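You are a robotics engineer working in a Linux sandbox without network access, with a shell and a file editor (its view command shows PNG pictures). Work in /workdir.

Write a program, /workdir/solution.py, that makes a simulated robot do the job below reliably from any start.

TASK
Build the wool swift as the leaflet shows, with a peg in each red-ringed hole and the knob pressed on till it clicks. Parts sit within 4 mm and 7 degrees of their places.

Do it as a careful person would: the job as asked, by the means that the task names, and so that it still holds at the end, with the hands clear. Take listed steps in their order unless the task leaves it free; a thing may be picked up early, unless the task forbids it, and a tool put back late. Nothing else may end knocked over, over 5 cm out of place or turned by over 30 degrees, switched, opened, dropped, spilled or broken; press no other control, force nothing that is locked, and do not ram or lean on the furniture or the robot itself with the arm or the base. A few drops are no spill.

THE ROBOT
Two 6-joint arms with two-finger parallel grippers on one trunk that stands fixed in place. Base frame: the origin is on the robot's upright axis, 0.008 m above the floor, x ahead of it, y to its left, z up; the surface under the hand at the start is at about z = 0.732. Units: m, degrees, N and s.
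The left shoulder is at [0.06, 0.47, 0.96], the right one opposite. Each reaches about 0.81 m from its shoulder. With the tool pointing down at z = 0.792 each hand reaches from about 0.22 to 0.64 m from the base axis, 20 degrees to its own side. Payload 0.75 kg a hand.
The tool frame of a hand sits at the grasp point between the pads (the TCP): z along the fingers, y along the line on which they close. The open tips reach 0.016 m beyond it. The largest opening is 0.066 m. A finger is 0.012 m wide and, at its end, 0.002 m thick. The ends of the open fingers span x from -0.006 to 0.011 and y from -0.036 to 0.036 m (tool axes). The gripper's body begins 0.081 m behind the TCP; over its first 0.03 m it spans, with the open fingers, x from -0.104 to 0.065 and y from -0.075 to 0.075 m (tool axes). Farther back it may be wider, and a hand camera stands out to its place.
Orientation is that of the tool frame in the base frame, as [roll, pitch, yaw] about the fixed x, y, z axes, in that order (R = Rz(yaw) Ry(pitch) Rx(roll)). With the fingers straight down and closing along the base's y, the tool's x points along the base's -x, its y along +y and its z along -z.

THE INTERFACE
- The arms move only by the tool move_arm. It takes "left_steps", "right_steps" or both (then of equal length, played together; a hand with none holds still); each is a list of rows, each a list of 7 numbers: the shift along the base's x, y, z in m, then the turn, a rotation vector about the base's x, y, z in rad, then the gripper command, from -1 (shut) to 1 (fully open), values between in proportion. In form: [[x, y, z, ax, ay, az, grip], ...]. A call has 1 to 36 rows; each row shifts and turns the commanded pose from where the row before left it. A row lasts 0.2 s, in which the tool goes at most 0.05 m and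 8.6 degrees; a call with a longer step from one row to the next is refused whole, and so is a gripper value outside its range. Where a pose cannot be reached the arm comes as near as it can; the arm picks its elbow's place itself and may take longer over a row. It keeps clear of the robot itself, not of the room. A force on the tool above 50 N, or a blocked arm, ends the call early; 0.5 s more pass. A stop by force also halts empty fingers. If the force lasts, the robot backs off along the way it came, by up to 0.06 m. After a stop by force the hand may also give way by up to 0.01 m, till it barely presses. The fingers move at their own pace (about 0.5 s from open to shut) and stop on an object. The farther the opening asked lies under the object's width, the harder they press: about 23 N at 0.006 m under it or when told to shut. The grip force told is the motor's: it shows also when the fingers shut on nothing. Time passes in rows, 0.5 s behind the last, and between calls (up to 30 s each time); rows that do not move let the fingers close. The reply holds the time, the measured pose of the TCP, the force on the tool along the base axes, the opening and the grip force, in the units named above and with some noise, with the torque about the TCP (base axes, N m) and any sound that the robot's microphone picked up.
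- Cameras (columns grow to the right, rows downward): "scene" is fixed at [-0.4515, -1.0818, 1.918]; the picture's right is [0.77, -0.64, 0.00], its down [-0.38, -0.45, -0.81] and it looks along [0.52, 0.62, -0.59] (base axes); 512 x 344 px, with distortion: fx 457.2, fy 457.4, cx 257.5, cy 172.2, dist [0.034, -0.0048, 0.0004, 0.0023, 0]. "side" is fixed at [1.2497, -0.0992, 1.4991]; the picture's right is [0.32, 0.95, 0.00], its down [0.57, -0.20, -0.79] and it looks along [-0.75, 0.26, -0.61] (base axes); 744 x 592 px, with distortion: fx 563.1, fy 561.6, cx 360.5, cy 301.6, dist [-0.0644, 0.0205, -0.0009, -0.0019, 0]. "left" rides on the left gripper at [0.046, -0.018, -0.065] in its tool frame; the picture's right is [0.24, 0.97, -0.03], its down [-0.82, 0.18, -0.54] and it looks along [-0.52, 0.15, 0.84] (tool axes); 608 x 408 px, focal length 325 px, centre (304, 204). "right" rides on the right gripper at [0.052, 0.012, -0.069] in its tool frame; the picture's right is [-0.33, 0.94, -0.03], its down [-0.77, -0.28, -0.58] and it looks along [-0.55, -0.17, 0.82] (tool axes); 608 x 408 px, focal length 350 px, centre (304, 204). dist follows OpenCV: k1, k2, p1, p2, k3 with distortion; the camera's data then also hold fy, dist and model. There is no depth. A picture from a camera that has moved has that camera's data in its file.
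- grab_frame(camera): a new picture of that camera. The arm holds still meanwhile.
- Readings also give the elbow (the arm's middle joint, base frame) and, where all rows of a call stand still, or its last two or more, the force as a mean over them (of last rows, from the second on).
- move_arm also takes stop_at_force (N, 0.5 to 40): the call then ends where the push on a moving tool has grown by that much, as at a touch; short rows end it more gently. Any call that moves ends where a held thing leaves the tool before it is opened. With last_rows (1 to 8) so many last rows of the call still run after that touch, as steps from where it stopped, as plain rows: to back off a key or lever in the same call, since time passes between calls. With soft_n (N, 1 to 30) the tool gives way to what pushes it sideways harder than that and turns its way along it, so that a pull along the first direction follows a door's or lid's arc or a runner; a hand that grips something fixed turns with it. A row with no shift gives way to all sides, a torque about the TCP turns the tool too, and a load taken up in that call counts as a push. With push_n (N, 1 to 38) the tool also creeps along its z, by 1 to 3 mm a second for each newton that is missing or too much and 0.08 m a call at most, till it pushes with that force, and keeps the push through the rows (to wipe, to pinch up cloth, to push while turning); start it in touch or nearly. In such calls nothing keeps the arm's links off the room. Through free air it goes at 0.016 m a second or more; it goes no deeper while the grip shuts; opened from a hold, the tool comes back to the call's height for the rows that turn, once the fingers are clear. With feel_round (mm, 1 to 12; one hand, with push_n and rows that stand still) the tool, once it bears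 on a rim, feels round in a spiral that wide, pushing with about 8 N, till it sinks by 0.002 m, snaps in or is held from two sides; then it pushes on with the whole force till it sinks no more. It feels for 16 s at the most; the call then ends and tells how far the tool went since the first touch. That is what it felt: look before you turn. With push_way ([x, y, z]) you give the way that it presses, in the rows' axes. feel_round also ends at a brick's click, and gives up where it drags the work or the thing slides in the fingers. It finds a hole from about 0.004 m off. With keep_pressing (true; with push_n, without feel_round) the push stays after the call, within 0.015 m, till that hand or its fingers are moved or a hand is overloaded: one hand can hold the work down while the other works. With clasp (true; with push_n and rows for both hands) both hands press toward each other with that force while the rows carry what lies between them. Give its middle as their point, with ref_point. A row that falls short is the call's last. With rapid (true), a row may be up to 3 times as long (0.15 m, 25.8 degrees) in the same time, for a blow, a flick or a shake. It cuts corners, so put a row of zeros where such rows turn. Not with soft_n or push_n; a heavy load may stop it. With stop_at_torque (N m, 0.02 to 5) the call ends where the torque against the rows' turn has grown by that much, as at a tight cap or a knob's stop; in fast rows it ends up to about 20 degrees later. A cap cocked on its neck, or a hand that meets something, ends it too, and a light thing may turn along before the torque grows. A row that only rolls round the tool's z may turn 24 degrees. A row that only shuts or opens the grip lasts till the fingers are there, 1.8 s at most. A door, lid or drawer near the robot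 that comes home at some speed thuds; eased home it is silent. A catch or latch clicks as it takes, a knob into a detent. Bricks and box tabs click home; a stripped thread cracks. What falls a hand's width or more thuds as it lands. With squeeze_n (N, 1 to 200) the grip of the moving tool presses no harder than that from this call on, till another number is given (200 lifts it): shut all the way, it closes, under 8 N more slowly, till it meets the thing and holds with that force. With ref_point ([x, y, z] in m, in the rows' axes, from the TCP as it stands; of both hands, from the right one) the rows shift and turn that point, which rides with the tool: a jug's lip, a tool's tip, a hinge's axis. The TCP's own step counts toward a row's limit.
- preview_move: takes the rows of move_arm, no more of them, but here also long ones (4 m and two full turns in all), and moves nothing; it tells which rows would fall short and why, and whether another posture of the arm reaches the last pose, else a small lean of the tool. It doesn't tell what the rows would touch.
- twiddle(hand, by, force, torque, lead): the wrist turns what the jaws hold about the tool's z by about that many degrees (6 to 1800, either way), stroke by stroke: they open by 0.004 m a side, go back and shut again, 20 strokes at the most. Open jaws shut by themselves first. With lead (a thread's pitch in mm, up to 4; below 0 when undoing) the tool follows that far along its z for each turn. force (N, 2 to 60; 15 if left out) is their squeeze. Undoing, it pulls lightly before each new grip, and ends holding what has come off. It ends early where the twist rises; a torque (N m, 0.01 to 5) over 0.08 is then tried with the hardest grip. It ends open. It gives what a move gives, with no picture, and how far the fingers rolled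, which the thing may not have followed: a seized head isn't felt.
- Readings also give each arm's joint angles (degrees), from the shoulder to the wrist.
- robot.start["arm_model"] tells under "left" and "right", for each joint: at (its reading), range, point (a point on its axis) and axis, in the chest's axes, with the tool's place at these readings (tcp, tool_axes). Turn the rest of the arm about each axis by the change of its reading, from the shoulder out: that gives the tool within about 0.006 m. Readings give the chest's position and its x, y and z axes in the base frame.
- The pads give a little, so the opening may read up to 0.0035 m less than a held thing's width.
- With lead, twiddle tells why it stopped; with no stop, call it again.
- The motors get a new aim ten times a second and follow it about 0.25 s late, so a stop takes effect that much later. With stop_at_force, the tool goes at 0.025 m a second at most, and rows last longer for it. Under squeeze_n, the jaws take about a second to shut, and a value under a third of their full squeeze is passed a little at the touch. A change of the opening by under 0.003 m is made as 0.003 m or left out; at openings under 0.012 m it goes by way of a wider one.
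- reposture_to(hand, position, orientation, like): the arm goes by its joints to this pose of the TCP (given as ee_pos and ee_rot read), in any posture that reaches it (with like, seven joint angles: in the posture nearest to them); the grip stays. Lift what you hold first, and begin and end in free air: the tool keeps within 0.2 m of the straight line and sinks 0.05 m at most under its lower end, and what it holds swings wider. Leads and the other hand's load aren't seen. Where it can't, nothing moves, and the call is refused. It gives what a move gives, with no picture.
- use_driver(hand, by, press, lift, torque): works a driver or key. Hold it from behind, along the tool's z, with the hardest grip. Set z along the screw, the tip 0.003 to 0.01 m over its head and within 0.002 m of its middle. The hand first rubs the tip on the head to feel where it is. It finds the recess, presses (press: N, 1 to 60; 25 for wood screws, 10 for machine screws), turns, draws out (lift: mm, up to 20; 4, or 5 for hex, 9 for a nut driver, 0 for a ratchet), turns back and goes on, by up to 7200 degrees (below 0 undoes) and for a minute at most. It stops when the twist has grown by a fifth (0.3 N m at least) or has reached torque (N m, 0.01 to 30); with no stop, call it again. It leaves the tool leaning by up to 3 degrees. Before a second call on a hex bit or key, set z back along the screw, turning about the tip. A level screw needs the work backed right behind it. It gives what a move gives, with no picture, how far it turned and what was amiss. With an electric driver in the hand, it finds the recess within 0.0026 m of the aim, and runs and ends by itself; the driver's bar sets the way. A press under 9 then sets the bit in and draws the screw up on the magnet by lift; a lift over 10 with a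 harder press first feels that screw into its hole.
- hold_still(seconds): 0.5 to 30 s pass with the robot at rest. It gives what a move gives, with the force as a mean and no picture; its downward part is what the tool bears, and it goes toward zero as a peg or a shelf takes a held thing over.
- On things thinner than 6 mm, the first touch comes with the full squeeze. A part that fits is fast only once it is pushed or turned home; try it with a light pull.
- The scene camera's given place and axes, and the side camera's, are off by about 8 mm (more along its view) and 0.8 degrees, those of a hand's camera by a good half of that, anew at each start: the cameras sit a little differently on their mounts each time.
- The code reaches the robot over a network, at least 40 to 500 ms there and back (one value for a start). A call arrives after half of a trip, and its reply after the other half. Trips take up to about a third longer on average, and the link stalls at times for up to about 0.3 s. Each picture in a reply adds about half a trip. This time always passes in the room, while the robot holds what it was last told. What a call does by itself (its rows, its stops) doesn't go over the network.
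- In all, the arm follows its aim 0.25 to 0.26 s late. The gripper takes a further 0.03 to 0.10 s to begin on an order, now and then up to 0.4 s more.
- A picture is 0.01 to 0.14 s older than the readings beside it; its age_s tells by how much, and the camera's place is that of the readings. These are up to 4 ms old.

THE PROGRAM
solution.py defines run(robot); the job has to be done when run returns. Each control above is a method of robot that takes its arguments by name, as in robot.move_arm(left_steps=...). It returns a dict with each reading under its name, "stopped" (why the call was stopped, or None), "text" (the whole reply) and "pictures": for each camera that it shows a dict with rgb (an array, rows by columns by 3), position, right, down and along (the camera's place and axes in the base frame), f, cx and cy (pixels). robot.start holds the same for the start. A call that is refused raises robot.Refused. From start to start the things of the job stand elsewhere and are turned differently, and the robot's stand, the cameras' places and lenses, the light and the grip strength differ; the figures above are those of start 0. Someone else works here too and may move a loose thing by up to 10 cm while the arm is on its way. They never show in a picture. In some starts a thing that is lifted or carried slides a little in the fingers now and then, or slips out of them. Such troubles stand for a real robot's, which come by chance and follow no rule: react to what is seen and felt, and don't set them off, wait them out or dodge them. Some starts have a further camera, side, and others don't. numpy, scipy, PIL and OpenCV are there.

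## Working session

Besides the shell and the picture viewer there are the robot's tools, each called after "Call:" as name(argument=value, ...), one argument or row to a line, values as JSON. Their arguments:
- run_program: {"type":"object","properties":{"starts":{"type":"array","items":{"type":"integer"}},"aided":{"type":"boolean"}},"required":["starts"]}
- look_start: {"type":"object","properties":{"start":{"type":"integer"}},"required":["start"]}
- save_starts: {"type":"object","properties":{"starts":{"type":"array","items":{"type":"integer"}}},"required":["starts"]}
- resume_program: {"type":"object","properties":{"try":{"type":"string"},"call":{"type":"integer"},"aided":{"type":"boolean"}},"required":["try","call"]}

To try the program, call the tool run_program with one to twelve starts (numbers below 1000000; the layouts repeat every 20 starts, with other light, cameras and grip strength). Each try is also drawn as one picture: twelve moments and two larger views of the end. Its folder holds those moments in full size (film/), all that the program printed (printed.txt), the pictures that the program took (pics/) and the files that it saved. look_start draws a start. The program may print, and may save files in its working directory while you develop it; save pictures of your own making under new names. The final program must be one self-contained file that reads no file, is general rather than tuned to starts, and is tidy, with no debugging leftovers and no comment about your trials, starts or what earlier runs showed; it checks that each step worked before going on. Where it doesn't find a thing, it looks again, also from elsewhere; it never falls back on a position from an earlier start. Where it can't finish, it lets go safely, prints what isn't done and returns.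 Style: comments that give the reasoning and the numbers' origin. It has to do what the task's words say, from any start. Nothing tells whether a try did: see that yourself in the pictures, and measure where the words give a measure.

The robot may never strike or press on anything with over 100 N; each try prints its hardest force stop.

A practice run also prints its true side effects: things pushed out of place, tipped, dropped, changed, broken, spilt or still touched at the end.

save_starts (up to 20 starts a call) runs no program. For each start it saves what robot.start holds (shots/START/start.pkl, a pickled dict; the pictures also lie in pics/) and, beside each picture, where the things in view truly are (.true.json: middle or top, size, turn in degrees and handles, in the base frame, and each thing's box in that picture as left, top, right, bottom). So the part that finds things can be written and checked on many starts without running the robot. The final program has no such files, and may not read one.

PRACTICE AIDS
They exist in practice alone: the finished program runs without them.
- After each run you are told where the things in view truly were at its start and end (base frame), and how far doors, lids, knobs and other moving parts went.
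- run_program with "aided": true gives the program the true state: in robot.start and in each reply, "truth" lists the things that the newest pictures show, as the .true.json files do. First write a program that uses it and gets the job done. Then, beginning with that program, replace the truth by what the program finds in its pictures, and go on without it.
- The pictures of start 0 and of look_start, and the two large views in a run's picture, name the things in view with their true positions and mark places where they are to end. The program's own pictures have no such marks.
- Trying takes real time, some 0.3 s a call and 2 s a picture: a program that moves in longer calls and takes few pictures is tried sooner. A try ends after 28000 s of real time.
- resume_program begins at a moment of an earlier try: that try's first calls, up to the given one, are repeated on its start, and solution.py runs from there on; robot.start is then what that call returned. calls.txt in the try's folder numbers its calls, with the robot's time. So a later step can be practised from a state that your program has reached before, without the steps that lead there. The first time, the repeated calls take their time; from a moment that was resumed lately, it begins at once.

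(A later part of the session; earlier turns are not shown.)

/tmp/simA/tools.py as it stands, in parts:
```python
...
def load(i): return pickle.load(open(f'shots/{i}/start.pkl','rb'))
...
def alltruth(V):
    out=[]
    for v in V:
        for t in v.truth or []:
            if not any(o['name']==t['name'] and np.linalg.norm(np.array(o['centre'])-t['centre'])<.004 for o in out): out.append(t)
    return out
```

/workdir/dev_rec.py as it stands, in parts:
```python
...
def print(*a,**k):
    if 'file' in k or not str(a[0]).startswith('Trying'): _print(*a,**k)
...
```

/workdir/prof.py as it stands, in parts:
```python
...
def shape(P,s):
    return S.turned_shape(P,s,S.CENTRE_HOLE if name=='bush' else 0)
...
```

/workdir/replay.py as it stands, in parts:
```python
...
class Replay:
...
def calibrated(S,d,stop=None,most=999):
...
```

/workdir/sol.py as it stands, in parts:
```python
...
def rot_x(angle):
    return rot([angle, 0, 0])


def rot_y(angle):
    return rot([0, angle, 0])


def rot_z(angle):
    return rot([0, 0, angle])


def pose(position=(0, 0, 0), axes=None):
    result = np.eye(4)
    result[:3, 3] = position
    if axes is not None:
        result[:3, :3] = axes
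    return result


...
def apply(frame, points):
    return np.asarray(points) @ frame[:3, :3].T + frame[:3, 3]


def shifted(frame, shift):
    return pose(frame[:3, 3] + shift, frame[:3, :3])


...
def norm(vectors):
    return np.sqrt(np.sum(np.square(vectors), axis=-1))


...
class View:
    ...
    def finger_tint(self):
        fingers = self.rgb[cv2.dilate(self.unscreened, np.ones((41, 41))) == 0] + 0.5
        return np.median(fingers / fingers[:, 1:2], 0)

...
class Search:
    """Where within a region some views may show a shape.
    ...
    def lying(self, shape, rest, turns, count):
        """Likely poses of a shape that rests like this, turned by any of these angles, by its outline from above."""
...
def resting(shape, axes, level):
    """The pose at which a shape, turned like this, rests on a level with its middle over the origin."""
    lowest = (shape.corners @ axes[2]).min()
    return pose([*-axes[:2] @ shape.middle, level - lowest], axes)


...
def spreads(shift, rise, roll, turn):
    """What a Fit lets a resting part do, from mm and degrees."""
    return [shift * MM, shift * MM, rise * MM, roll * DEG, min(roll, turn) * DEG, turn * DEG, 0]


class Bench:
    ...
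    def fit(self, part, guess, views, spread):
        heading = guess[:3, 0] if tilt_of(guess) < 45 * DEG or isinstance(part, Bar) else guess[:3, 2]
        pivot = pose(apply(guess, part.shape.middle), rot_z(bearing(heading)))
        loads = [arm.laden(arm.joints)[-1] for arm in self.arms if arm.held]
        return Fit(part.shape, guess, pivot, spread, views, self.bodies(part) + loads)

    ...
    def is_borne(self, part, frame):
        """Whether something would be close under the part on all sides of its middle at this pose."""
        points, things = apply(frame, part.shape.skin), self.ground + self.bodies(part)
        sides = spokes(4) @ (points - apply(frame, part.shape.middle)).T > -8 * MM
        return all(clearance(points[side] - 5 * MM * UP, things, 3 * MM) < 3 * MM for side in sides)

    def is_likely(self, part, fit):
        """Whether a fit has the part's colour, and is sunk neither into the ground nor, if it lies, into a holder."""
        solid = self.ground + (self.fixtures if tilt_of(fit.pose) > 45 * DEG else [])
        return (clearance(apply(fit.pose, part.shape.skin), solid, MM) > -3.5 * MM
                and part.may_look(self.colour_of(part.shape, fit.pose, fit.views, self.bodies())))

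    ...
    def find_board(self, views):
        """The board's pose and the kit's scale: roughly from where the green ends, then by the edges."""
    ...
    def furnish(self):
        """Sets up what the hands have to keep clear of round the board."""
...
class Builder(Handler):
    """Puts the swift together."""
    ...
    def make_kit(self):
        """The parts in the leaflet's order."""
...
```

```bash
cd /workdir && cat src/45_search.py src/50_part.py; cat f5.py; cut -c1-200 runs/027_start154/trace.txt | head -80
```

```text
# ---------------------------------------------------------------- finding things

CELL, LAYER = 1.5 * MM, 4 * MM   # the search's steps in plan and in height


class Search:
    """Where within a region some views may show a shape.

    The views are laid on a level plane. Edges at that very height fall together and add up; the felt's speckle and
    all that is higher or lower cancel out. An edge is a complex number whose angle is twice its normal's.
    """

    def __init__(self, views, corners):
        self.views, self.low, self.high = views, corners[:, :2].min(0), corners[:, :2].max(0)
        borders = ConvexHull(corners[:, :2]).equations
        self.inside = np.all(level_grid(self.low, self.high, CELL, 1) @ borders.T < 0, -1)
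        self.level_edges = functools.cache(self.level_edges)

    def edges_by_view(self, height):
        """For each view: the window of the grid that it covers, the grid there, its edges and their weights."""
        whole = level_grid(self.low, self.high, CELL, height)
        for view in self.views:
            coarse = whole[::8, ::8]
            seen = np.argwhere(view.frames(view.project(coarse)) & (norm(coarse - view.eye) < 0.55))
            if len(seen) < 20 or not np.ptp(seen, axis=0).all():
                continue
            window = tuple(slice(8 * first, 8 * last + 8) for first, last in zip(seen.min(0), seen.max(0)))
            grid = whole[window]
            tones = blur(view.from_above(view.tones, grid), 0.7)
            along_x, along_y = cv2.Sobel(tones, -1, 0, 1, scale=1 / 8), cv2.Sobel(tones, -1, 1, 0, scale=1 / 8)
            xx, yy, xy = [(a * b) @ np.ones(3, np.float32)
                          for a, b in ((along_x, along_x), (along_y, along_y), (along_x, along_y))]
            edges = (xx - yy + 2j * xy) / (xx + yy + 2 * cv2.blur(xx + yy, (15, 15)) + 6)
            ahead = (grid - view.eye) @ view.pose[:3, 2]
            weight = cv2.erode(view.from_above(view.unscreened, grid), np.ones((7, 7))) * (ahead > 0.03)
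            yield view, window, grid, edges, weight / (1 + (ahead / 0.35) ** 4)

    def mean_map(self, layers):
        total = np.zeros(self.inside.shape, np.complex64)
        weights = np.full(self.inside.shape, 0.3, np.float32)   # what a single far view shows is not yet believed
        for window, values, weight in layers:
            total[window] += values * weight
            weights[window] += weight
        return total / weights

    def level_edges(self, height):
        return self.mean_map((window, edges, weight) for _, window, _, edges, weight in self.edges_by_view(height))

    def lying(self, shape, rest, turns, count):
        """Likely poses of a shape that rests like this, turned by any of these angles, by its outline from above."""
        eye = apply(inverse(rest), [1e-3, 1e-3, 100])
        middles, spans = shape.outline(eye)
        points, spans = apply(rest, middles), unit(spans @ rest[:3, :3].T)
        level = (abs(spans[:, 2]) < 0.5) & ~shape.hides(middles + unit(eye) * 1.5 * MM, eye, -0.3 * MM)
        points, spans = points[level], spans[level]
        places, normals = points[:, :2] @ [1, 1j] / CELL, -(spans[:, :2] @ [1, 1j]) ** 2
        heights = np.rint(points[:, 2] / LAYER) * LAYER
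        # Its four sides count alike, and the worst most, or any long straight edge would pass for a bar.
        sides = np.where(abs(spans[:, 0]) > abs(spans[:, 1]), points[:, 1] > 0, 2 + (points[:, 0] > 0))
        normals /= np.bincount(sides)[sides]
        rim = int(abs(places).max()) + 2
        layers = {height: [np.pad(part(self.level_edges(height)), rim) for part in (np.real, np.imag)]
                  for height in set(heights)}
        rows, columns = self.inside.shape
        best, best_turn = np.zeros((2, rows, columns), np.float32)
        for turn in turns:
            scores = np.zeros((4, rows, columns), np.float32)
            for place, normal, height, side in zip(places * np.exp(1j * turn), normals * np.exp(2j * turn), heights, sides):
                x, y = rim + round(place.real), rim + round(place.imag)
                for layer, factor in zip(layers[height], (normal.real, normal.imag)):
                    cv2.scaleAdd(layer[x:x + rows, y:y + columns], factor, scores[side], scores[side])
            score = (scores.min(0) + scores.mean(0)) / 2
            best_turn[score > best] = turn
            best = np.maximum(best, score)
        return [pose(spot, rot_z(best_turn[cell])) @ rest for cell, spot in self.peaks(best, count)]

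    def standing(self, rest, ribs, count):
        """Likely poses of an upright round shape, by its two sides at some (radius, height) ribs."""
        def sides(radius, height):
            for view, window, grid, edges, weight in self.edges_by_view(rest[2, 3] + height):
                across = unit(grid[..., :2] - view.eye[:2]) @ [[0, 1], [-1, 0]]
                response = (edges * (across @ [1, -1j]) ** 2).real.astype(np.float32)
                cells = np.moveaxis(np.indices(response.shape), 0, -1)
                one, other = [sample(response, (cells + k * across * radius / CELL)[..., ::-1]) for k in (-1, 1)]
                yield window, (np.minimum(one, other) + (one + other) / 2) / 2, weight

        score = np.mean([self.mean_map(sides(*rib)).real for rib in ribs], 0)
        return [shifted(rest, spot) for _, spot in self.peaks(score, count)]

    def peaks(self, score, count):
        cells = np.argwhere((score == cv2.dilate(score, np.ones((11, 11)))) & (score > 0) & self.inside)
        for cell in cells[np.argsort(-score[tuple(cells.T)])[:count]]:
            yield tuple(cell), np.r_[self.low + cell * CELL, 0]


# ---------------------------------------------------------------- the kit

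PAD = np.array([2.5, 0, 7]) * MM   # the middle of the fingers' pads in the tool frame
TURNS = np.array([pose(axes=rot_z(turn * DEG)) for turn in range(0, 360, 15)])


def grip_at(point, lean, bite=0.0):
    """The tool's pose in a part's frame: pads at a point or a bite short of it, leaning about the part's y."""
    return pose(point, rot_y(-lean) @ FINGERS_DOWN) @ pose(-PAD - bite * UP)


def resting(shape, axes, level):
    """The pose at which a shape, turned like this, rests on a level with its middle over the origin."""
    lowest = (shape.corners @ axes[2]).min()
    return pose([*-axes[:2] @ shape.middle, level - lowest], axes)


class Part:
    """A part of the kit. Its frame has z up as it sits in the swift, from the middle of its underside."""

    contrast = 1.0   # how plainly its edges show, against wood's

    def __init__(self, name, shape, width):
        self.name, self.shape = name, shape
        self.width, self.girth, self.height = width, 2 * shape.high[1], shape.high[2]
        self.pose = None
        self.doubt = None                    # tells how uncertain the last look left the place of a point of it
        self.holders = []                    # the poses at which the board has a holder for it
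        self.riders = []                     # the parts that move with it once they are mounted
        self.mounted = False
        self.tries = 0                       # at mounting it
        self.takes = []                      # the tool poses that it has been reached for with

    @property
    def body(self):
        return self.shape, self.pose

    @property
    def middle(self):
        return apply(self.pose, self.shape.middle)

    def lookalikes(self):
        """The poses that only a close look tells from its supposed one."""
        return [self.pose]

    def span(self, grip):
        """How wide it is between the fingers."""
        return self.width

    def withdrawn(self, tool, grip):
        """A tool pose moved back along the fingers till their tips are 24 mm clear of the part."""
        points = apply(inverse(grip), self.shape.skin)
        between = points[abs(points[:, 0] - PAD[0]) < 0.026]
        return tool @ pose((between[:, 2].min() - 0.04) * UP)


class Bar(Part):
    """A foot or an arm."""

    slant = 0.6   # the sine of how far from level the fingers may close on it

    def __init__(self, name, size, notch_up, scale, holes=()):
        self.make_shape = functools.partial(bar_shape, size, notch_up, scale, holes)
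        super().__init__(name, self.make_shape(), size[1] * scale * MM)
        middle = self.shape.middle
        self.rolls = [pose(middle, rot_x(roll * DEG)) @ pose(-middle) for roll in (0, 90, 180, 270)]

    def equivalents(self, frame):
        """The frames that put it at the very same place."""
        return frame @ TURNS[::len(TURNS) // 2]

    def attitudes(self):
        """How it may be laid down on the way to its seat."""
        return [np.eye(3)]

    def grips(self, frame):
        """Costs and grips from the face that is up: as near the middle as the crossing bar lets the fingers be."""
        face = min(self.rolls, key=lambda roll: tilt_of(frame @ roll))
        for beside, side, lean in itertools.product((16, 26, 45), (-1, 1), range(-40, 41, 10)):
            point = [side * (self.width / 2 + beside * MM), 0, self.height / 2 + 4 * MM]
            yield (beside / 30) ** 2 + (lean / 45) ** 2, face @ grip_at(point, lean * DEG)

    def span(self, grip):
        return self.width if abs(grip[1, 1]) > 0.7 else self.height

    def candidates(self, search, level, count, askew):
        """Likely poses on a level: flat, or askew: on another face, or with one side or one end raised."""
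        turns = np.arange(0, np.pi, 4.5 * MM / self.shape.high[0])
        attitudes = ([rot_x(roll * DEG) for roll in (-90, -26, -13, 13, 26, 90, 180)]
                     + [rot_y(pitch * DEG) for pitch in (-11, -5, 5, 11)]) if askew else [np.eye(3)]
        return [frame for axes in attitudes
                for frame in search.lying(self.shape, resting(self.shape, axes, level), turns, count)]

    def lookalikes(self):
        """One that has been handled may have fallen on any of its faces."""
        frames = [self.pose @ roll for roll in self.rolls] if self.takes else [self.pose]
        levels = [apply(frame, self.shape.corners)[:, 2].min() for frame in frames]
        return [shifted(frame, (levels[0] - level) * UP) for frame, level in zip(frames, levels)]

    def may_look(self, colour):
        """Wood is warm in colour or burnt out to white, never green."""
        red, green, blue = colour
        return red > 0.97 * green and red > blue


class Round(Part):
    """A part from the lathe, with the heights in mm at which it may be gripped, the best first."""

    slant = 0.3
    profile, grip_heights, bores = [], [], ()

    def __init__(self, name, scale):
        self.radii, self.heights = np.transpose(self.profile) * scale * MM
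        shape = turned_shape(self.profile, scale, self.bores)
        super().__init__(name, shape, 2 * self.radius_at(self.grip_heights[0] * MM))

    def radius_at(self, height):
        return np.interp(height, self.heights, self.radii)

    def equivalents(self, frame):
        level = bearing(frame[2, :2])   # the turn that makes y level
        return frame @ pose(axes=rot_z(level)) @ TURNS

    def attitudes(self):
        return [np.eye(3), rot_y(np.pi / 2)]

    def grips(self, frame):
        """Costs and grips. A little lean shows the part's tip to the camera; tight spots take the fingertips."""
        leans = range(-60, 61, 5) if tilt_of(frame) < 30 * DEG else range(-180, 180, 5)
        for (rank, height), bite, lean in itertools.product(enumerate(self.grip_heights), (0, 5.5, 8.5), leans):
            cost = 0.2 * rank + 0.2 * bite + min(((lean - 15) / 45) ** 2, 3)
            yield cost, grip_at(height * MM * UP, lean * DEG, bite * MM)

    def candidates(self, search, level, count, askew):
        """Likely poses on a level: upright, by its top or its sides, or askew: lying, perhaps with one end raised."""
        slender = self.height > 2 * self.width
        if askew:
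            turns = np.arange(0, 2 * np.pi, 6 * MM / self.height)
            return [frame for tilt in ((75, 90, 105) if slender else (90,))
                    for frame in search.lying(self.shape, resting(self.shape, rot_y(tilt * DEG), level), turns, count)]
        ribs = [(self.radius_at(z), z) for z in self.height * np.array([0.38, 0.5, 0.62, 0.78, 0.92])]
        return (search.lying(self.shape, pose(level * UP), [0], count)
                + search.standing(pose(level * UP), ribs[:5 if slender else 3], count))


class Spindle(Round):
    profile, grip_heights = SPINDLE, [44]
    contrast = 0.75   # it mirrors the felt

    def may_look(self, colour):
        return min(colour) > 0.6 * max(colour) and 45 < min(colour) < 215


class Bush(Round):
    profile, grip_heights, bores = BUSH, [13.5, 8], (CENTRE_HOLE, CENTRE_HOLE)

    def may_look(self, colour):
        return min(colour) > 0.6 * max(colour)


class Knob(Round):
    profile, grip_heights, bores = KNOB, [14, 9], (KNOB_HOLE,)

    def may_look(self, colour):
        """Red, or pink where it shines."""
        red, green, blue = colour
        return red > 1.12 * green and abs(green - blue) < 0.5 * (red - green)

    def lookalikes(self):
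        """From afar it is a red ball, whether it stands, lies on its side or rests on its dome."""
        return [pose(self.middle, rot_z(turn * DEG) @ rot_y(tilt * DEG)) @ pose(-self.shape.middle)
                for tilt, step in ((0, 360), (90, 20), (125, 30), (155, 60), (180, 360)) for turn in range(0, 360, step)]


class Peg(Round):
    profile, grip_heights = PEG, [50, 62, 74]

    def may_look(self, colour):
        """Pale wood, which burns out to white where the light falls on it."""
        red, green, blue = colour
        return red > (1.0 if blue > 155 else 1.1) * blue and 0.58 * red < green < 1.04 * red

    def lookalikes(self):
        """One that has been put into its hole may have jumped and be stuck there aslant."""
        tilts = 14 * DEG * spokes(6) if self.takes and tilt_of(self.pose) < 7 * DEG else []
        return [self.pose] + [self.pose @ pose(7 * MM * UP, rot(tilt)) for tilt in tilts]


# offline take_stock vs truth (+ plans with -p); prints only what is notable
import sol as S, numpy as np, sys, time, io
from replay import *
from tools import *
plans='-p' in sys.argv
for run in [a for a in sys.argv[1:] if a[0]!='-']:
    t0=time.time(); S._OUT=open(f'v/f5_{run}.txt','w')
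    arms,V,z=calibrated(S,run,most=28); V=V[:28]; T=alltruth(V)
    for a in arms: a.cast=np.median([v.finger_tint() for v in V if v.arm is a],0)/S.FINGER_TINT
    B=S.Builder(Replay(run)); B.arms=arms; B.level=z
    def sv(): B.find_board(V); B.furnish(); return V
    B.survey=sv; B.locate=lambda p,*a:[]; out=[]
    try: B.take_stock()
    except Exception as e: out.append(repr(e))
    sup={l.split('found ')[1].split(' [')[0]:l.split('support ')[1].split()[:1] for l in open(f'v/f5_{run}.txt') if 'found' in l}
    for p in B.parts:
        key={'foot':'swift foot','light arm':'arm','dark arm':'arm'}.get(p.name,p.name.split()[0] if 'peg' in p.name else p.name)
        C=[t for t in T if key in t['name']]
        if p.pose is None: out.append(f'MISSING {p.name} {[(t["centre"],t["tilt"]) for t in C]}'); continue
        t=min(C,key=lambda t:np.linalg.norm(p.middle-t['centre'])); d=(p.middle-t['centre'])*1e3; tl=S.tilt_of(p.pose)/S.DEG
        if np.linalg.norm(d)>13 or min(abs(tl-t['tilt']),abs(180-tl-t['tilt']) if p.name=='bush' else 99)>5: out.append(f'WRONG {p.name} {p.middle.round(3)} {tl:.0f} {sup[p.name]} true {t["centre"]} {t["tilt"]}')
        elif sum(map(float,sup[p.name]))<.36: out.append(f'weak {p.name} {sup[p.name]}')
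    out.append('scale %+.1f%%'%(100*B.scale/(max(t['size'][0] for t in T if 'board' in t['name'])/.88)-100)); out.append('t %.0f'%(time.time()-t0))
    print(run,'|',' | '.join(out),flush=True)
[1]    move miss [ 3.2 -1.  -2.7]
[2]    move miss [ 2.6  1.6 -4.3]
[2]    move miss [ 3.2 -1.  -2.7]
[4]    move miss [-1.2 -0.4  1.2]
[6]    move miss [-1.3  2.6  0.2]
[8]    move miss [-3.7  1.9 -1.1]
[10]    move miss [ 1.3  0.6 -1.8]
[12]    move miss [ 2.8  0.5 -2.7]
[14]    move miss [-1.3 -1.7 -2.8]
[16]    move miss [-2.5 -1.  -0.3]
[18]    move miss [-0.9  3.2  0.4]
[20]    move miss [-0.9 -0.5  1. ]
[22]    move miss [-1.2  1.2 -1.7]
[24]    move miss [-0.3 -0.2  1.8]
[26]    move miss [ 0.  -0.   0.7]
[28]    move miss [ 1.  -1.8  1.3]
[30]    move miss [ 4.7 -1.2  1.4]
[30]    move miss [ 2.6  1.6 -4.3]
[32]    move miss [-0.6 -1.   2.4]
[34]    move miss [-1.6 -2.6 -1.3]
[36]    move miss [-2.7 -1.  -1. ]
[38]    move miss [ 0.8 -0.8 -0.7]
[40]    move miss [ 1.7 -0.7 -4. ]
[42]    move miss [0.2 1.6 0.4]
[44]    move miss [-3.8  0.9  0.2]
[46]    move miss [-1.  -3.1  0.5]
[48]    move miss [-1.6  0.7  1.7]
[50]    move miss [-0.8 -0.2 -0.7]
[52]    move miss [0.  0.5 2. ]
[54]    move miss [-0.2 -0.8 -0.6]
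[56]    move miss [0.  0.8 1.1]
[58]    move miss [ 4.   1.5 -0.1]
[58] calibration 45 139 48 2586 [0.276 0.593]
[58] calibration 45 142 52 2803 [0.249 0.585]
[58] calibration 25 142 52 2803 [0.249 0.587]
[58] calibration 5 142 52 2803 [0.24  0.596]
[58] level 0.747 doubt 0.213
[58] board [0.493 0.058 0.747] -1.912 0.947 support 0.522 [-0.05   0.234  0.     0.     0.     0.088 -0.225]
[58] board [0.493 0.058 0.747] -1.912 0.947 support 0.522 [-0.  0.  0.  0.  0. -0.  0.]
[58]    candidate dark arm [0.477 0.354 0.747] support 0.472 tilt 1.142 [207.5 200.2 169.5] True
[58]    candidate dark arm [0.444 0.362 0.747] support 0.2 tilt 1.091 [207.7 200.9 169.3] True
[58]    candidate dark arm [0.512 0.345 0.747] support 0.168 tilt 1.197 [208.6 203.  172.9] True
[58]    candidate dark arm [0.479 0.354 0.738] support 0.472 tilt 1.131 [207.5 200.2 169.5] True
[58]    candidate dark arm [0.447 0.363 0.738] support 0.198 tilt 1.107 [207.5 200.8 169.3] True
[58]    candidate dark arm [0.507 0.347 0.738] support 0.175 tilt 1.181 [208.3 202.8 172.8] True
[58] found dark arm [0.477 0.353 0.757] support 0.472 tilt 1.142
[58]    candidate dark arm [0.478 0.36  0.754] support 0.469 tilt 1.307 [207.5 200.1 169.4] True
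[58]    candidate dark arm [0.445 0.369 0.754] support 0.173 tilt 2.56 [208.  201.  169.1] True
[58]    candidate dark arm [0.513 0.352 0.754] support 0.154 tilt 1.98 [208.8 203.  172.8] True
[58]    candidate dark arm [0.478 0.356 0.751] support 0.472 tilt 1.204 [207.5 200.2 169.5] True
[58]    candidate dark arm [0.443 0.365 0.751] support 0.194 tilt 1.13 [207.8 201.1 169.3] True
[58]    candidate dark arm [0.512 0.347 0.751] support 0.17 tilt 1.257 [208.6 203.  172.8] True
[58]    candidate dark arm [0.477 0.349 0.751] support 0.472 tilt 1.09 [207.5 200.2 169.5] True
[58]    candidate dark arm [0.51  0.34  0.751] support 0.169 tilt 1.146 [208.5 203.  172.9] True
[58]    candidate dark arm [0.442 0.358 0.751] support 0.193 tilt 1.029 [207.6 201.  169.3] True
[58]    candidate dark arm [0.475 0.344 0.754] support 0.471 tilt 1.039 [207.5 200.3 169.5] True
[58]    candidate dark arm [0.509 0.337 0.754] support 0.17 tilt 1.102 [208.7 203.  172.9] True
[58]    candidate dark arm [0.442 0.353 0.754] support 0.196 tilt 0.968 [207.5 200.9 169.3] True
[58]    candidate dark arm [0.477 0.353 0.766] support 0.523 tilt 178.855 [212.1 204.6 173.1] True
[58]    candidate dark arm [0.647 0.312 0.766] support 0.202 tilt 178.661 [198.  183.9 138.5] True
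[58]    candidate dark arm [0.338 0.389 0.766] support 0.255 tilt 178.228 [197.  185.2 147.4] True
[58]    candidate dark arm [0.48  0.361 0.744] support 0.439 tilt 1.359 [207.5 200.2 169.4] True
[58]    candidate dark arm [0.479 0.358 0.741] support 0.472 tilt 1.186 [207.5 200.1 169.5] True
[58]    candidate dark arm [0.446 0.367 0.741] support 0.199 tilt 1.167 [207.6 200.8 169.3] True
[58]    candidate dark arm [0.514 0.35  0.741] support 0.168 tilt 1.244 [208.7 203.  172.9] True
[58]    candidate dark arm [0.478 0.35  0.741] support 0.472 tilt 1.08 [207.5 200.3 169.5] True
[58]    candidate dark arm [0.445 0.359 0.741] support 0.168 tilt 1.073 [208.1 201.2 169.3] True
[58]    candidate dark arm [0.513 0.343 0.741] support 0.165 tilt 1.138 [208.8 203.  173.1] True
[58]    candidate dark arm [0.478 0.347 0.744] support 0.471 tilt 1.032 [207.5 200.3 169.5] True
[58]    candidate dark arm [0.445 0.356 0.744] support 0.198 tilt 0.995 [207.5 200.8 169.2] True
[58]    candidate dark arm [0.512 0.338 0.744] support 0.159 tilt 1.073 [209.  203.  173.1] True
[58]    candidate dark arm [0.567 0.514 0.744] support 0.206 tilt 1.724 [134.8  91.5  58.2] False
[58]    candidate dark arm [0.479 0.354 0.757] support 0.523 tilt 178.871 [212.  204.5 173.1] True
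[58]    candidate dark arm [0.648 0.312 0.757] support 0.204 tilt 178.694 [198.7 184.  139.6] True
[58]    candidate dark arm [0.339 0.39  0.757] support 0.254 tilt 178.189 [196.9 185.4 148.8] True
[58]    candidate dark arm [0.476 0.351 0.752] support 0.471 tilt 1.136 [207.5 200.2 169.5] True
[58]    candidate dark arm [0.512 0.344 0.752] support 0.16 tilt 1.21 [209.4 203.4 173.3] True
[58]    candidate dark arm [0.478 0.352 0.752] support 0.472 tilt 1.151 [207.5 200.2 169.5] True
[58]    candidate dark arm [0.511 0.345 0.752] support 0.17 tilt 1.201 [208.5 203.  172.8] True
[58]    candidate dark arm [0.442 0.361 0.752] support 0.185 tilt 1.096 [207.7 201.  169.2] True
```

```bash
cd /workdir && grep -v "move miss" runs/027_start154/trace.txt | grep -v -e '\[0.4[0-9]* *0.3' -e '\[0.5[01][0-9]* *0.3' | cut -c1-170 | sed -n 8,70p; ls runs/027_start154; cat show.py; cat rs.py
```

```text
[58]    candidate dark arm [0.647 0.312 0.766] support 0.202 tilt 178.661 [198.  183.9 138.5] True
[58]    candidate dark arm [0.338 0.389 0.766] support 0.255 tilt 178.228 [197.  185.2 147.4] True
[58]    candidate dark arm [0.567 0.514 0.744] support 0.206 tilt 1.724 [134.8  91.5  58.2] False
[58]    candidate dark arm [0.648 0.312 0.757] support 0.204 tilt 178.694 [198.7 184.  139.6] True
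[58]    candidate dark arm [0.339 0.39  0.757] support 0.254 tilt 178.189 [196.9 185.4 148.8] True
[58]    candidate cross foot [0.431 0.296 0.747] support 0.527 tilt 0.459 [169.5 124.6  81.5] True
[58]    candidate cross foot [0.491 0.093 0.747] support 0.505 tilt 1.204 [248.  244.  205.6] True
[58]    candidate cross foot [0.489 0.213 0.747] support 0.16 tilt 1.639 [169.3 179.4 151.5] False
[58]    candidate cross foot [0.492 0.005 0.747] support 0.163 tilt 1.742 [243.7 241.3 200.9] True
[58]    candidate cross foot [0.431 0.296 0.738] support 0.527 tilt 0.47 [169.5 124.5  81.5] True
[58]    candidate cross foot [0.492 0.092 0.738] support 0.505 tilt 1.198 [248.  244.  205.6] True
[58]    candidate cross foot [0.557 0.288 0.738] support 0.166 tilt 0.807 [162.2 145.3 107. ] True
[58] found cross foot [0.43  0.296 0.759] support 0.527 tilt 0.47
[58] found foot [0.492 0.094 0.759] support 0.505 tilt 1.204
[58]    candidate peg 1 [ 0.524 -0.274  0.747] support 0.614 tilt 0.177 [196.4 160.6  87.9] True
[58]    candidate peg 1 [ 0.6   -0.277  0.747] support 0.655 tilt 0.248 [203.  150.5  63.5] True
[58]    candidate peg 1 [ 0.602 -0.211  0.747] support 0.397 tilt 0.141 [178.7 137.1  65.6] True
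[58]    candidate peg 1 [ 0.527 -0.208  0.747] support 0.494 tilt 0.125 [164.6 133.6  65.6] True
[58]    candidate peg 1 [ 0.599 -0.277  0.747] support 0.656 tilt 0.253 [203.  150.5  63.5] True
[58]    candidate peg 1 [ 0.602 -0.211  0.747] support 0.397 tilt 0.141 [178.7 137.1  65.6] True
[58]    candidate peg 1 [ 0.527 -0.208  0.747] support 0.494 tilt 0.125 [164.6 133.6  65.6] True
[58]    candidate peg 1 [ 0.524 -0.274  0.747] support 0.614 tilt 0.177 [196.4 160.6  87.9] True
[58]    candidate peg 1 [ 0.528 -0.286  0.747] support 0.173 tilt 3.297 [221.3 197.3 144.9] True
[58]    candidate peg 1 [ 0.602 -0.211  0.738] support 0.449 tilt 0.423 [183.8 140.3  65.3] False
[58]    candidate peg 1 [ 0.6   -0.277  0.738] support 0.298 tilt 0.357 [206.3 151.7  64.1] False
[58]    candidate peg 1 [ 0.527 -0.208  0.738] support 0.319 tilt 0.407 [161.5 131.2  65.2] False
[58]    candidate peg 1 [ 0.524 -0.274  0.738] support 0.34 tilt 0.163 [198.8 163.4  87.8] False
[58]    candidate peg 1 [ 0.53  -0.286  0.738] support 0.221 tilt 1.354 [213.1 183.1 116.8] False
[58]    candidate peg 1 [ 0.523 -0.274  0.747] support 0.607 tilt 0.186 [196.4 160.6  87.9] True
[58]    candidate peg 1 [ 0.601 -0.277  0.747] support 0.651 tilt 0.256 [203.  150.4  63.4] True
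[58]    candidate peg 1 [ 0.603 -0.211  0.747] support 0.396 tilt 0.129 [178.9 137.2  65.6] True
[58]    candidate peg 1 [ 0.526 -0.208  0.747] support 0.494 tilt 0.125 [164.6 133.6  65.6] True
[58]    candidate peg 1 [ 0.531 -0.291  0.747] support 0.169 tilt 3.326 [222.5 198.5 145.1] True
[58]    candidate peg 1 [ 0.6   -0.277  0.747] support 0.657 tilt 0.233 [202.7 150.2  63.4] True
[58]    candidate peg 1 [ 0.526 -0.208  0.747] support 0.494 tilt 0.125 [164.6 133.6  65.6] True
[58]    candidate peg 1 [ 0.601 -0.211  0.747] support 0.397 tilt 0.146 [178.8 137.5  65.7] True
[58]    candidate peg 1 [ 0.525 -0.276  0.747] support 0.614 tilt 0.186 [196.9 161.1  88.8] True
[58]    candidate peg 1 [ 0.529 -0.288  0.747] support 0.19 tilt 3.394 [223.3 203.4 150.5] True
[58]    candidate peg 1 [ 0.531 -0.291  0.738] support 0.177 tilt 5.434 [211.4 185.3 135. ] False
[58]    candidate peg 1 [ 0.606 -0.276  0.738] support 0.275 tilt 0.552 [206.1 151.8  63.7] True
[58]    candidate peg 1 [ 0.609 -0.217  0.738] support 0.426 tilt 0.288 [183.7 139.9  65.4] False
[58]    candidate peg 1 [ 0.601 -0.211  0.738] support 0.451 tilt 0.453 [183.7 140.4  65.3] False
[58]    candidate peg 1 [ 0.6   -0.277  0.738] support 0.331 tilt 0.349 [207.  151.2  63.4] False
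[58]    candidate peg 1 [ 0.526 -0.208  0.738] support 0.322 tilt 0.416 [161.4 131.3  65.4] False
[58]    candidate peg 1 [ 0.525 -0.276  0.738] support 0.33 tilt 0.104 [198.8 163.6  87.9] False
[58]    candidate peg 1 [ 0.529 -0.286  0.738] support 0.221 tilt 1.435 [213.1 183.1 116.7] False
[58]    candidate peg 1 [ 0.526 -0.208  0.748] support 0.486 tilt 0.11 [164.8 133.1  64.8] True
[58]    candidate peg 1 [ 0.524 -0.274  0.748] support 0.61 tilt 0.192 [196.8 160.4  87.6] True
[58]    candidate peg 1 [ 0.602 -0.21   0.748] support 0.397 tilt 0.143 [178.7 137.3  65.9] True
[58]    candidate peg 1 [ 0.599 -0.277  0.748] support 0.655 tilt 0.28 [203.  150.5  63.3] True
[58] found peg 1 [ 0.6   -0.278  0.801] support 0.657 tilt 0.233
[58] found peg 2 [ 0.524 -0.275  0.801] support 0.614 tilt 0.186
[58] found peg 3 [ 0.526 -0.209  0.801] support 0.494 tilt 0.125
[58] found peg 4 [ 0.602 -0.211  0.801] support 0.397 tilt 0.141
[58]    candidate knob [ 0.603 -0.129  0.747] support 0.521 tilt 1.457 [252.7 163.4 134.4] True
[58]    candidate knob [ 0.603 -0.129  0.747] support 0.521 tilt 1.457 [252.7 163.4 134.4] True
[58]    candidate knob [ 0.594 -0.123  0.738] support 0.208 tilt 1.904 [238.1  95.   56.2] True
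[58]    candidate knob [ 0.614 -0.135  0.738] support 0.517 tilt 1.103 [252.6 160.1 128.3] True
[58]    candidate knob [ 0.603 -0.129  0.738] support 0.182 tilt 4.708 [243.7 100.4  62.2] False
[58] found knob [ 0.603 -0.129  0.76 ] support 0.521 tilt 1.457
[58]    candidate bush [ 0.449 -0.148  0.747] support 0.458 tilt 3.371 [254.4 254.  253.1] True
[58]    candidate bush [ 0.449 -0.148  0.747] support 0.458 tilt 3.371 [254.4 254.  253.1] True
[58]    candidate bush [ 0.413 -0.19   0.747] support 0.227 tilt 2.665 [0. 0. 0.] False
calls.txt
film
film.png
log.pkl
pics
printed.txt
show.pkl
slim.pkl
solution.py
trace.txt
# show.py run #n... : overlay of recorded fits;  show.py run c12 c13: plain pictures by call
import sol as S, numpy as np, sys, pickle, glob, cv2
from tools import *
d=glob.glob('runs/'+sys.argv[1])[0]; st,log=pickle.load(open(d+'/log.pkl','rb')); sh=pickle.load(open(d+'/show.pkl','rb')); ims=[]
def pic(c): p=list(log[c][2]['pictures'].values())[0]; return p,cv2.imdecode(p['rgb'],1)
for a in sys.argv[2:]:
    if a[0]=='c':
        lo,_,hi=a[1:].partition('-')
        for c in range(int(lo),int(hi or lo)+1):
            if log[c][0]=='grab_frame': im=cv2.resize(pic(c)[1][::-1,::-1],(500,336),interpolation=cv2.INTER_AREA); cv2.putText(im,str(c),(3,14),0,.5,(255,0,255)); ims.append(im)
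        continue
    name,vs,edges,planes,T=sh[int(a)]; s=S.Shape.__new__(S.Shape); s.edges,s.planes=edges,planes
    for c,P in vs[-3:]:
        p,rgb=pic(c); v=S.View.__new__(S.View); v.rgb=rgb; v.pose=P; v.eye=P[:3,3]; v.focal=p['f']; v.centre=np.array([p['cx'],p['cy']])-.5; v.size=np.array(rgb.shape[1::-1]); v.screens=[]
        u=v.project(S.apply(T,edges[:,0])); u=u[v.frames(u)]
        if not len(u): u=np.array([[0,0],[608,408.]])
        k=float(np.clip(min((np.array([500,336])/(np.ptp(u,axis=0)+50))),.82,4)); im=draw(S,v,[(s,T)],k)
        im=cv2.getRectSubPix(im,(500,336),tuple(np.clip((u.min(0)+u.max(0))/2*k,[250,168],v.size*k-[250,168])))[::-1,::-1].copy(); cv2.putText(im,f'{a}:{c}',(3,14),0,.5,(255,0,255)); ims.append(im)
save('v/a.png',grid(ims,3 if len(ims)!=4 else 2))
# rs.builder(run,call): the Builder (current code) at a saved state, offline
import sol as S, pickle, types, numpy as np
def builder(run,call):
    exec(open(f'st_{run}_{call}.py').read(),S.__dict__); log=pickle.load(open(f'runs/{run}/slim.pkl','rb'))
    r=[r for _,_,r in log[:call] if 'left_ee_pos' in r][-1]
    return S.restore(types.SimpleNamespace(start=dict(r)))
```

```bash
cd /workdir && grep -e "light arm" runs/027_start154/trace.txt | cut -c1-190 | head -40; export OMP_NUM_THREADS=1; python show.py 027_start154 c3-14; python - <<E
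import pickle,numpy as np
log=pickle.load(open('runs/027_start154/slim.pkl','rb'))
seen={}
for k,a,r in log:
    for t in r.get('truth',[]) or []:
        seen[t['name']]=t
for t in seen.values(): print({k:v for k,v in t.items() if k not in('box',)})
E
```

```text
[87]    candidate light arm [0.482 0.342 0.738] support 0.44 tilt 0.658 [191.2 182.8 148. ] True
[87]    candidate light arm [0.483 0.354 0.738] support 0.42 tilt 0.66 [193.6 182.1 150.3] True
[87]    candidate light arm [0.337 0.388 0.751] support 0.192 tilt 5.732 [179.8 153.1 121.6] True
[87]    candidate light arm [0.337 0.382 0.751] support 0.174 tilt 2.448 [184.8 157.2 126.8] True
[87]    candidate light arm [0.318 0.396 0.766] support 0.261 tilt 179.14 [187.3 162.3 129.6] True
[87]    candidate light arm [0.482 0.352 0.741] support 0.419 tilt 0.632 [193.7 182.3 151.1] True
[87]    candidate light arm [0.481 0.347 0.741] support 0.41 tilt 0.722 [192.8 183.1 155.8] True
[87]    candidate light arm [0.336 0.377 0.741] support 0.156 tilt 21.499 [186.7 161.7 129.2] False
[87]    candidate light arm [0.479 0.345 0.744] support 0.33 tilt 15.689 [197.2 184.4 153.8] False
[87]    candidate light arm [0.477 0.353 0.757] support 0.396 tilt 179.729 [190.3 183.1 156. ] True
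[87]    candidate light arm [0.476 0.354 0.752] support 0.423 tilt 0.659 [194.4 182.7 152.8] True
[87]    candidate light arm [0.483 0.355 0.752] support 0.414 tilt 0.478 [193.9 182.1 153. ] True
[91] refit light arm support 0.424 moved [-0.496  0.807  0.859] tilt 0.505 doubt 0.125 #0
[95] refit light arm support 0.358 moved [-0.479  0.646  0.691] tilt 179.82 doubt 0.228 #1
[99] refit light arm support 0.176 moved [-0.436  0.36  -0.096] tilt 179.815 doubt 0.444 #2
[103] refit light arm support 0.145 moved [ 0.5  3.2 -1.3] tilt 0.906 doubt 0.244 #3
[103] SETBACK the light arm is nowhere to be seen
[107] END ['foot', 'cross foot', 'spindle', 'bush', 'light arm', 'dark arm', 'knob', 'peg 1', 'peg 2', 'peg 3', 'peg 4']
{'name': 'swift foot', 'centre': [0.491, 0.09, 0.758], 'size': [0.208, 0.034, 0.023], 'yaw': 90.0, 'tilt': 0, 'foot_top_z': [0.747, 0.77]}
{'name': 'cross foot', 'centre': [0.43, 0.293, 0.758], 'size': [0.208, 0.034, 0.023], 'yaw': 177.0, 'tilt': 0, 'foot_top_z': [0.747, 0.77]}
{'name': 'steel spindle', 'centre': [0.412, -0.184, 0.78], 'size': [0.009, 0.009, 0.065], 'yaw': -103.0, 'tilt': 0, 'foot_top_z': [0.747, 0.812]}
{'name': 'nylon bush', 'centre': [0.447, -0.151, 0.755], 'size': [0.036, 0.036, 0.015], 'yaw': -89.0, 'tilt': 0, 'foot_top_z': [0.747, 0.762]}
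{'name': 'swift arm', 'centre': [0.569, 0.5, 0.754], 'size': [0.317, 0.028, 0.019], 'yaw': 22.0, 'tilt': 5, 'foot_top_z': [0.738, 0.77]}
{'name': 'skein peg', 'centre': [0.598, -0.282, 0.8], 'size': [0.018, 0.018, 0.103], 'yaw': -92.0, 'tilt': 0, 'foot_top_z': [0.748, 0.851]}
{'name': 'red knob', 'centre': [0.601, -0.133, 0.759], 'size': [0.028, 0.028, 0.024], 'yaw': 130.0, 'tilt': 0, 'foot_top_z': [0.747, 0.771]}
{'name': 'green work board', 'centre': [0.492, 0.054, 0.753], 'size': [0.834, 0.341, 0.03], 'yaw': -92.0, 'tilt': 0, 'foot_top_z': [0.738, 0.768]}
{'name': 'green shorts', 'centre': [0.798, 0.163, 0.77], 'corners': [[0.901, 0.277, 0.747], [0.736, 0.318, 0.781], [0.738, 0.072, 0.753], [0.892, 0.04, 0.747]], 'top_z': 0.833, 'own_corners': [[0.845, 0.122, 0.739], [0.83, 0.232, 0.739], [0.853, 0.248, 0.763], [0.888, 0.117, 0.742]], 'lies_open': 0.2, 'neck': [0.81, 0.248, 0.783]}
{'name': 'yellow long-sleeved top', 'centre': [0.781, -0.133, 0.767], 'corners': [[0.728, -0.035, 0.741], [0.694, -0.196, 0.747], [0.841, -0.227, 0.745], [0.876, -0.092, 0.789]], 'top_z': 0.837, 'own_corners': [[0.744, -0.212, 0.739], [0.707, -0.069, 0.741], [0.779, -0.037, 0.748], [0.802, -0.13, 0.741]], 'lies_open': 0.17, 'neck': [0.822, -0.107, 0.762]}
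{'name': 'folded blue top', 'centre': [0.81, -0.397, 0.75], 'corners': [[0.826, -0.265, 0.762], [0.678, -0.402, 0.755], [0.787, -0.523, 0.761], [0.937, -0.425, 0.76]], 'top_z': 0.763}
{'name': 'right trainer', 'centre': [0.706, 0.855, 0.78], 'size': [0.082, 0.257, 0.085], 'yaw': -4.0, 'tilt': 0, 'foot_top_z': [0.738, 0.823]}
{'name': 'swift leaflet', 'centre': [0.995, 0.405, 0.87], 'size': [0.42, 0.193, 0.265], 'yaw': -92.0, 'tilt': 0, 'foot_top_z': [0.738, 1.003]}
```

View /workdir/v/a.png

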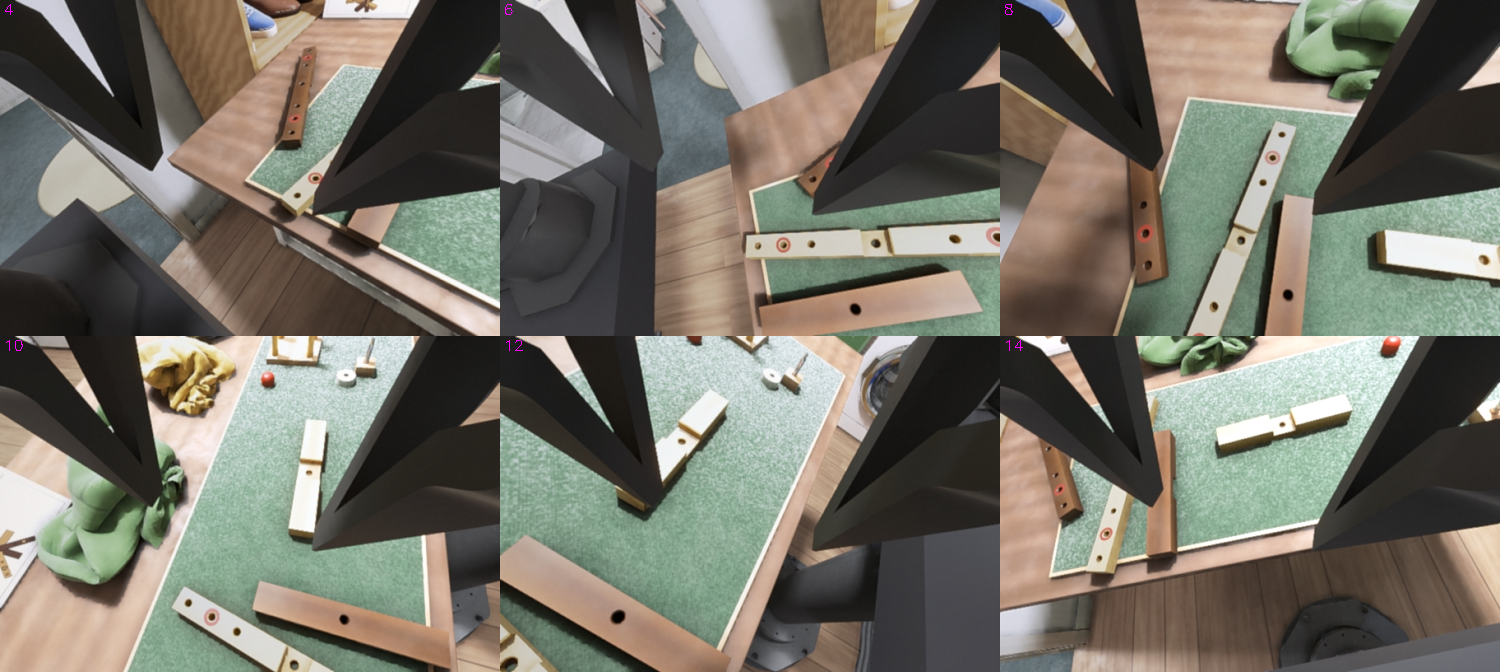

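```bash
cd /workdir && export OMP_NUM_THREADS=1; cat > t154.py <<'E'
import sol as S, numpy as np, sys, time, io, pickle
from replay import *
from tools import *
run=sys.argv[1]
S._OUT=open('/dev/null','w')
arms,V,z=calibrated(S,run,most=28); T=alltruth(V[:28]); print(len(V))
for a in arms: a.cast=np.median([v.finger_tint() for v in V[:28] if v.arm is a],0)/S.FINGER_TINT
B=S.Builder(Replay(run)); B.arms=arms; B.level=z
B.find_board(V[:28]); B.furnish(); B.make_kit()
true=np.array([0.569,0.5,0.754])
for VV in (V[:28],V[28:42]):
    if not VV: continue
    se=S.Search(VV,S.apply(B.board,S.WORK_AREA)); p=B.dark_arm
    turns = np.arange(0, np.pi, 4.5 * S.MM / p.shape.high[0])
    for lv in (B.level,B.table):
        for nm,ax in [('flat',np.eye(3))]+[(f'p{a}',S.rot_y(a*S.DEG)) for a in (-5,-2.5,2.5,5)]+[(f'r{a}',S.rot_x(a*S.DEG)) for a in (-13,13)]:
            C=se.lying(p.shape,S.resting(p.shape,ax,lv),turns,60)
            d=[np.linalg.norm((S.apply(c,p.shape.middle)-true)[:2]) for c in C]
            k=[i for i,x in enumerate(d) if x<0.02][:2]
            print(round(lv,3),nm,[(i,round(d[i]*1e3),B.is_borne(p,C[i]),round(B.fit(p,C[i],VV,S.spreads(3,3,6,2)).support,2)) for i in k])
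    g=S.pose(true,S.rot_z(22*S.DEG))@S.pose(-p.shape.middle)
    for dy in (0,.003):
        f=B.fit(p,S.shifted(g,[0,dy,0]),VV,S.spreads(3,3,6,2)); print('true guess',f.support,S.apply(f.pose,p.shape.middle),np.degrees(f.pose[2,:2]),B.is_likely(p,f))
E
python t154.py 027_start154 2>&1 | tail -40; sed -n 1,120p src/40_fit.py
```

```text
28
0.747 flat [(34, 5, False, np.float64(0.33))]
0.747 p-5 [(9, 3, False, np.float64(0.09))]
0.747 p-2.5 [(3, 3, False, np.float64(0.33)), (42, 11, False, np.float64(0.09))]
0.747 p2.5 [(18, 11, False, np.float64(0.09)), (45, 1, False, np.float64(0.33))]
0.747 p5 [(21, 4, False, np.float64(0.05))]
0.747 r-13 [(16, 4, False, np.float64(0.33)), (40, 18, False, np.float64(0.07))]
0.747 r13 [(14, 6, False, np.float64(0.33))]
0.738 flat [(33, 9, True, np.float64(0.33))]
0.738 p-5 [(17, 6, False, np.float64(0.33)), (45, 12, False, np.float64(0.09))]
0.738 p-2.5 [(16, 6, True, np.float64(0.33))]
0.738 p2.5 [(8, 5, True, np.float64(0.33))]
0.738 p5 [(21, 3, True, np.float64(0.33)), (31, 14, True, np.float64(0.1))]
0.738 r-13 [(24, 6, True, np.float64(0.33))]
0.738 r13 [(21, 10, True, np.float64(0.33))]
true guess 0.3315319051932537 [0.569 0.505 0.754] [-1.883 -3.778] True
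true guess 0.3317522428769337 [0.569 0.505 0.754] [-1.883 -3.793] True
# ---------------------------------------------------------------- fitting a shape to the edges in pictures

SWEEP = 32   # an edge is sought this many steps to either side of where it is expected


class Fit:
    """The pose near a guess at which a shape's edges lie best on those in some views.

    The shape may shift along and turn about the axes of a pivot frame, and grow, by about the seven spreads.
    support is 0 where the edges agree only by chance and nears 1 where all are plain to see. The worst side counts
    most in it, which gives away a shape that merely nestles against something else's edge.
    """

    def __init__(self, shape, guess, pivot, spread, views, others=()):
        self.shape, self.views, self.others = shape, views, others
        self.pivot, self.offset, self.spread = pivot, inverse(pivot) @ guess, np.array(spread)
        self.state, self.information = np.zeros(7), np.eye(7)
        self.support = 0.0
        for search in (True, False, False):
            if not self.measure():
                break
            if search:
                self.search()
            self.refine()
        self.pose = self.pose_at(self.state * (np.arange(7) < 6))
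        self.growth = 1 + self.state[6] * self.spread[6]

    def pose_at(self, state):
        change = state * self.spread
        return moved(self.pivot, change) @ self.offset @ np.diag([1 + change[6]] * 3 + [1])

    def motion(self, points):
        """How points of the shape move with each number of the state."""
        now = apply(self.pose_at(self.state), points)
        return np.stack([apply(self.pose_at(self.state + d), points) - now for d in 0.01 * np.eye(7)]) / 0.01

    def doubt(self, point):
        """How uncertain the place of a point of the shape is left, in its worst direction."""
        motion = self.motion(point)
        return np.sqrt(np.linalg.eigvalsh(motion.T @ np.linalg.solve(self.information, motion)).max())

    def measure(self):
        """Finds the likeliest edges across every visible piece of the outline."""
        frame, rigid = self.pose_at(self.state), self.pose_at(self.state * (np.arange(7) < 6))
        slopes, profiles, sides = [], [], []
        for view in self.views:
            eye = apply(inverse(rigid), view.eye)
            middles, spans = self.shape.outline(eye)
            seen = view.shows(apply(frame, middles), self.others)
            seen[seen] = ~self.shape.hides(middles[seen] + unit(eye - middles[seen]) * 1.5 * MM, eye, -0.3 * MM)
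            if not seen.any():
                continue
            points, spans = apply(frame, middles[seen]), spans[seen] @ frame[:3, :3].T
            pixels = view.project(points)
            along = view.project(points + spans / 2) - view.project(points - spans / 2)
            across = unit(along) @ [[0, 1], [-1, 0]]
            # A step is what a pixel's blur and a quarter of a millimetre's error in the shape come to.
            step = np.hypot(0.7, 0.25 * MM * view.focal / norm(points - view.eye))[:, None]
            slopes.append(np.sum((view.project(points + 0.01 * self.motion(middles[seen])) - pixels) * across, 2).T
                          / 0.01 / step)
            outward = unit(np.cross(spans, points - view.eye))
            outward *= np.sign(np.sum(outward * (points - apply(frame, self.shape.middle)), 1, keepdims=True))
            sides.append(np.maximum(outward @ np.r_[spokes(8), [UP]].T, 0) ** 4)
            lines = pixels[:, None] + np.arange(-SWEEP - 2, SWEEP + 3)[:, None] * (across * step)[:, None]
            profiles.append(np.mean([sample(view.tones, lines + k * along[:, None], border=cv2.BORDER_REPLICATE)
                                     for k in np.linspace(-0.45, 0.45, 7)], 0))
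        if sum(map(len, slopes)) < 12:
            self.support = 0.0
            return False
        self.origin, self.slopes, self.sides = self.state, np.concatenate(slopes), np.concatenate(sides)
        profiles = np.concatenate(profiles)
        contrast = norm(profiles[:, 2:] - profiles[:, :-2])
        before, here, after = contrast[:, :-2], contrast[:, 1:-1], contrast[:, 2:]
        # An edge counts by how far it stands out from the felt's speckle or whatever else the line crosses.
        clutter = 2 * np.median(here, 1, keepdims=True) + 6
        strength = here ** 2 / (here ** 2 + clutter ** 2) * ((here > before) & (here >= after))
        best = np.argsort(-strength, 1)[:, :8]
        self.strengths = np.take_along_axis(strength, best, 1)
        self.places = best - SWEEP + np.take_along_axis(np.clip(vertex_offset(before, here, after), -1, 1), best, 1)
        return True

    def agreement(self, shifts, width):
        """How well each piece, shifted across by so many steps, lies on each of its edges."""
        return self.strengths * np.exp(-0.5 * ((self.places - shifts[..., None]) / width) ** 2)

    def search(self):
        """Tries a swarm of poses with a narrowing tolerance, since the nearest edge may be the wrong one."""
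        random = np.random.default_rng(0)
        some = random.permutation(len(self.slopes))[:600]
        stiffness = self.slopes.T @ self.slopes / len(self.slopes)
        swarm = random.normal(size=(1200, 7)) * random.uniform(0.2, 1.2, (1200, 1))
        for width in (5, 3.5, 2.5, 1.8, 1.3, 1.0):
            table = self.agreement(np.arange(-SWEEP - 8, SWEEP + 8.1, 0.5)[:, None], width).max(2)
            rows = np.clip(np.rint(2 * (swarm @ self.slopes[some].T + SWEEP + 8)), 0, len(table) - 1).astype(int)
            score = table[rows, some].mean(1) - 0.004 * np.sum(swarm ** 2, 1)
            leaders = swarm[np.argsort(-score)[:40]]
            scatter = np.linalg.cholesky(np.linalg.inv(stiffness * (3 / width) ** 2 + 4 * np.eye(7)))
            swarm = np.r_[leaders, np.repeat(leaders, 15, 0) + random.normal(size=(600, 7)) @ scatter.T]
        self.state = leaders[0]

    def refine(self):
        pieces = np.arange(len(self.slopes))
        for width in (2, 1.6, 1.3, 1.3, 1.3):
            shifts = self.slopes @ (self.state - self.origin)
            agreement = self.agreement(shifts, width)
            choice = agreement.argmax(1)
            weight = 0.3 * agreement[pieces, choice]   # neighbouring pieces err together, so each counts for less
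            self.information = self.slopes.T @ (self.slopes * weight[:, None]) + np.eye(7)
            pull = self.slopes.T @ (weight * (self.places[pieces, choice] - shifts))
            self.state = self.state + np.linalg.solve(self.information, pull - self.state)
        chance = self.agreement(np.arange(-SWEEP, SWEEP, 2.0)[:, None], width).max(2).mean(0)
        gain = (agreement.max(1) - chance) / (1 - chance)
        overall = gain.sum() / (len(gain) + 10)
        self.support = (overall + 2 * np.min((gain @ self.sides + 2 * overall) / (self.sides.sum(0) + 3))) / 3


def best_of(fits):
    return max(fits, key=lambda fit: fit.support, default=None)
```

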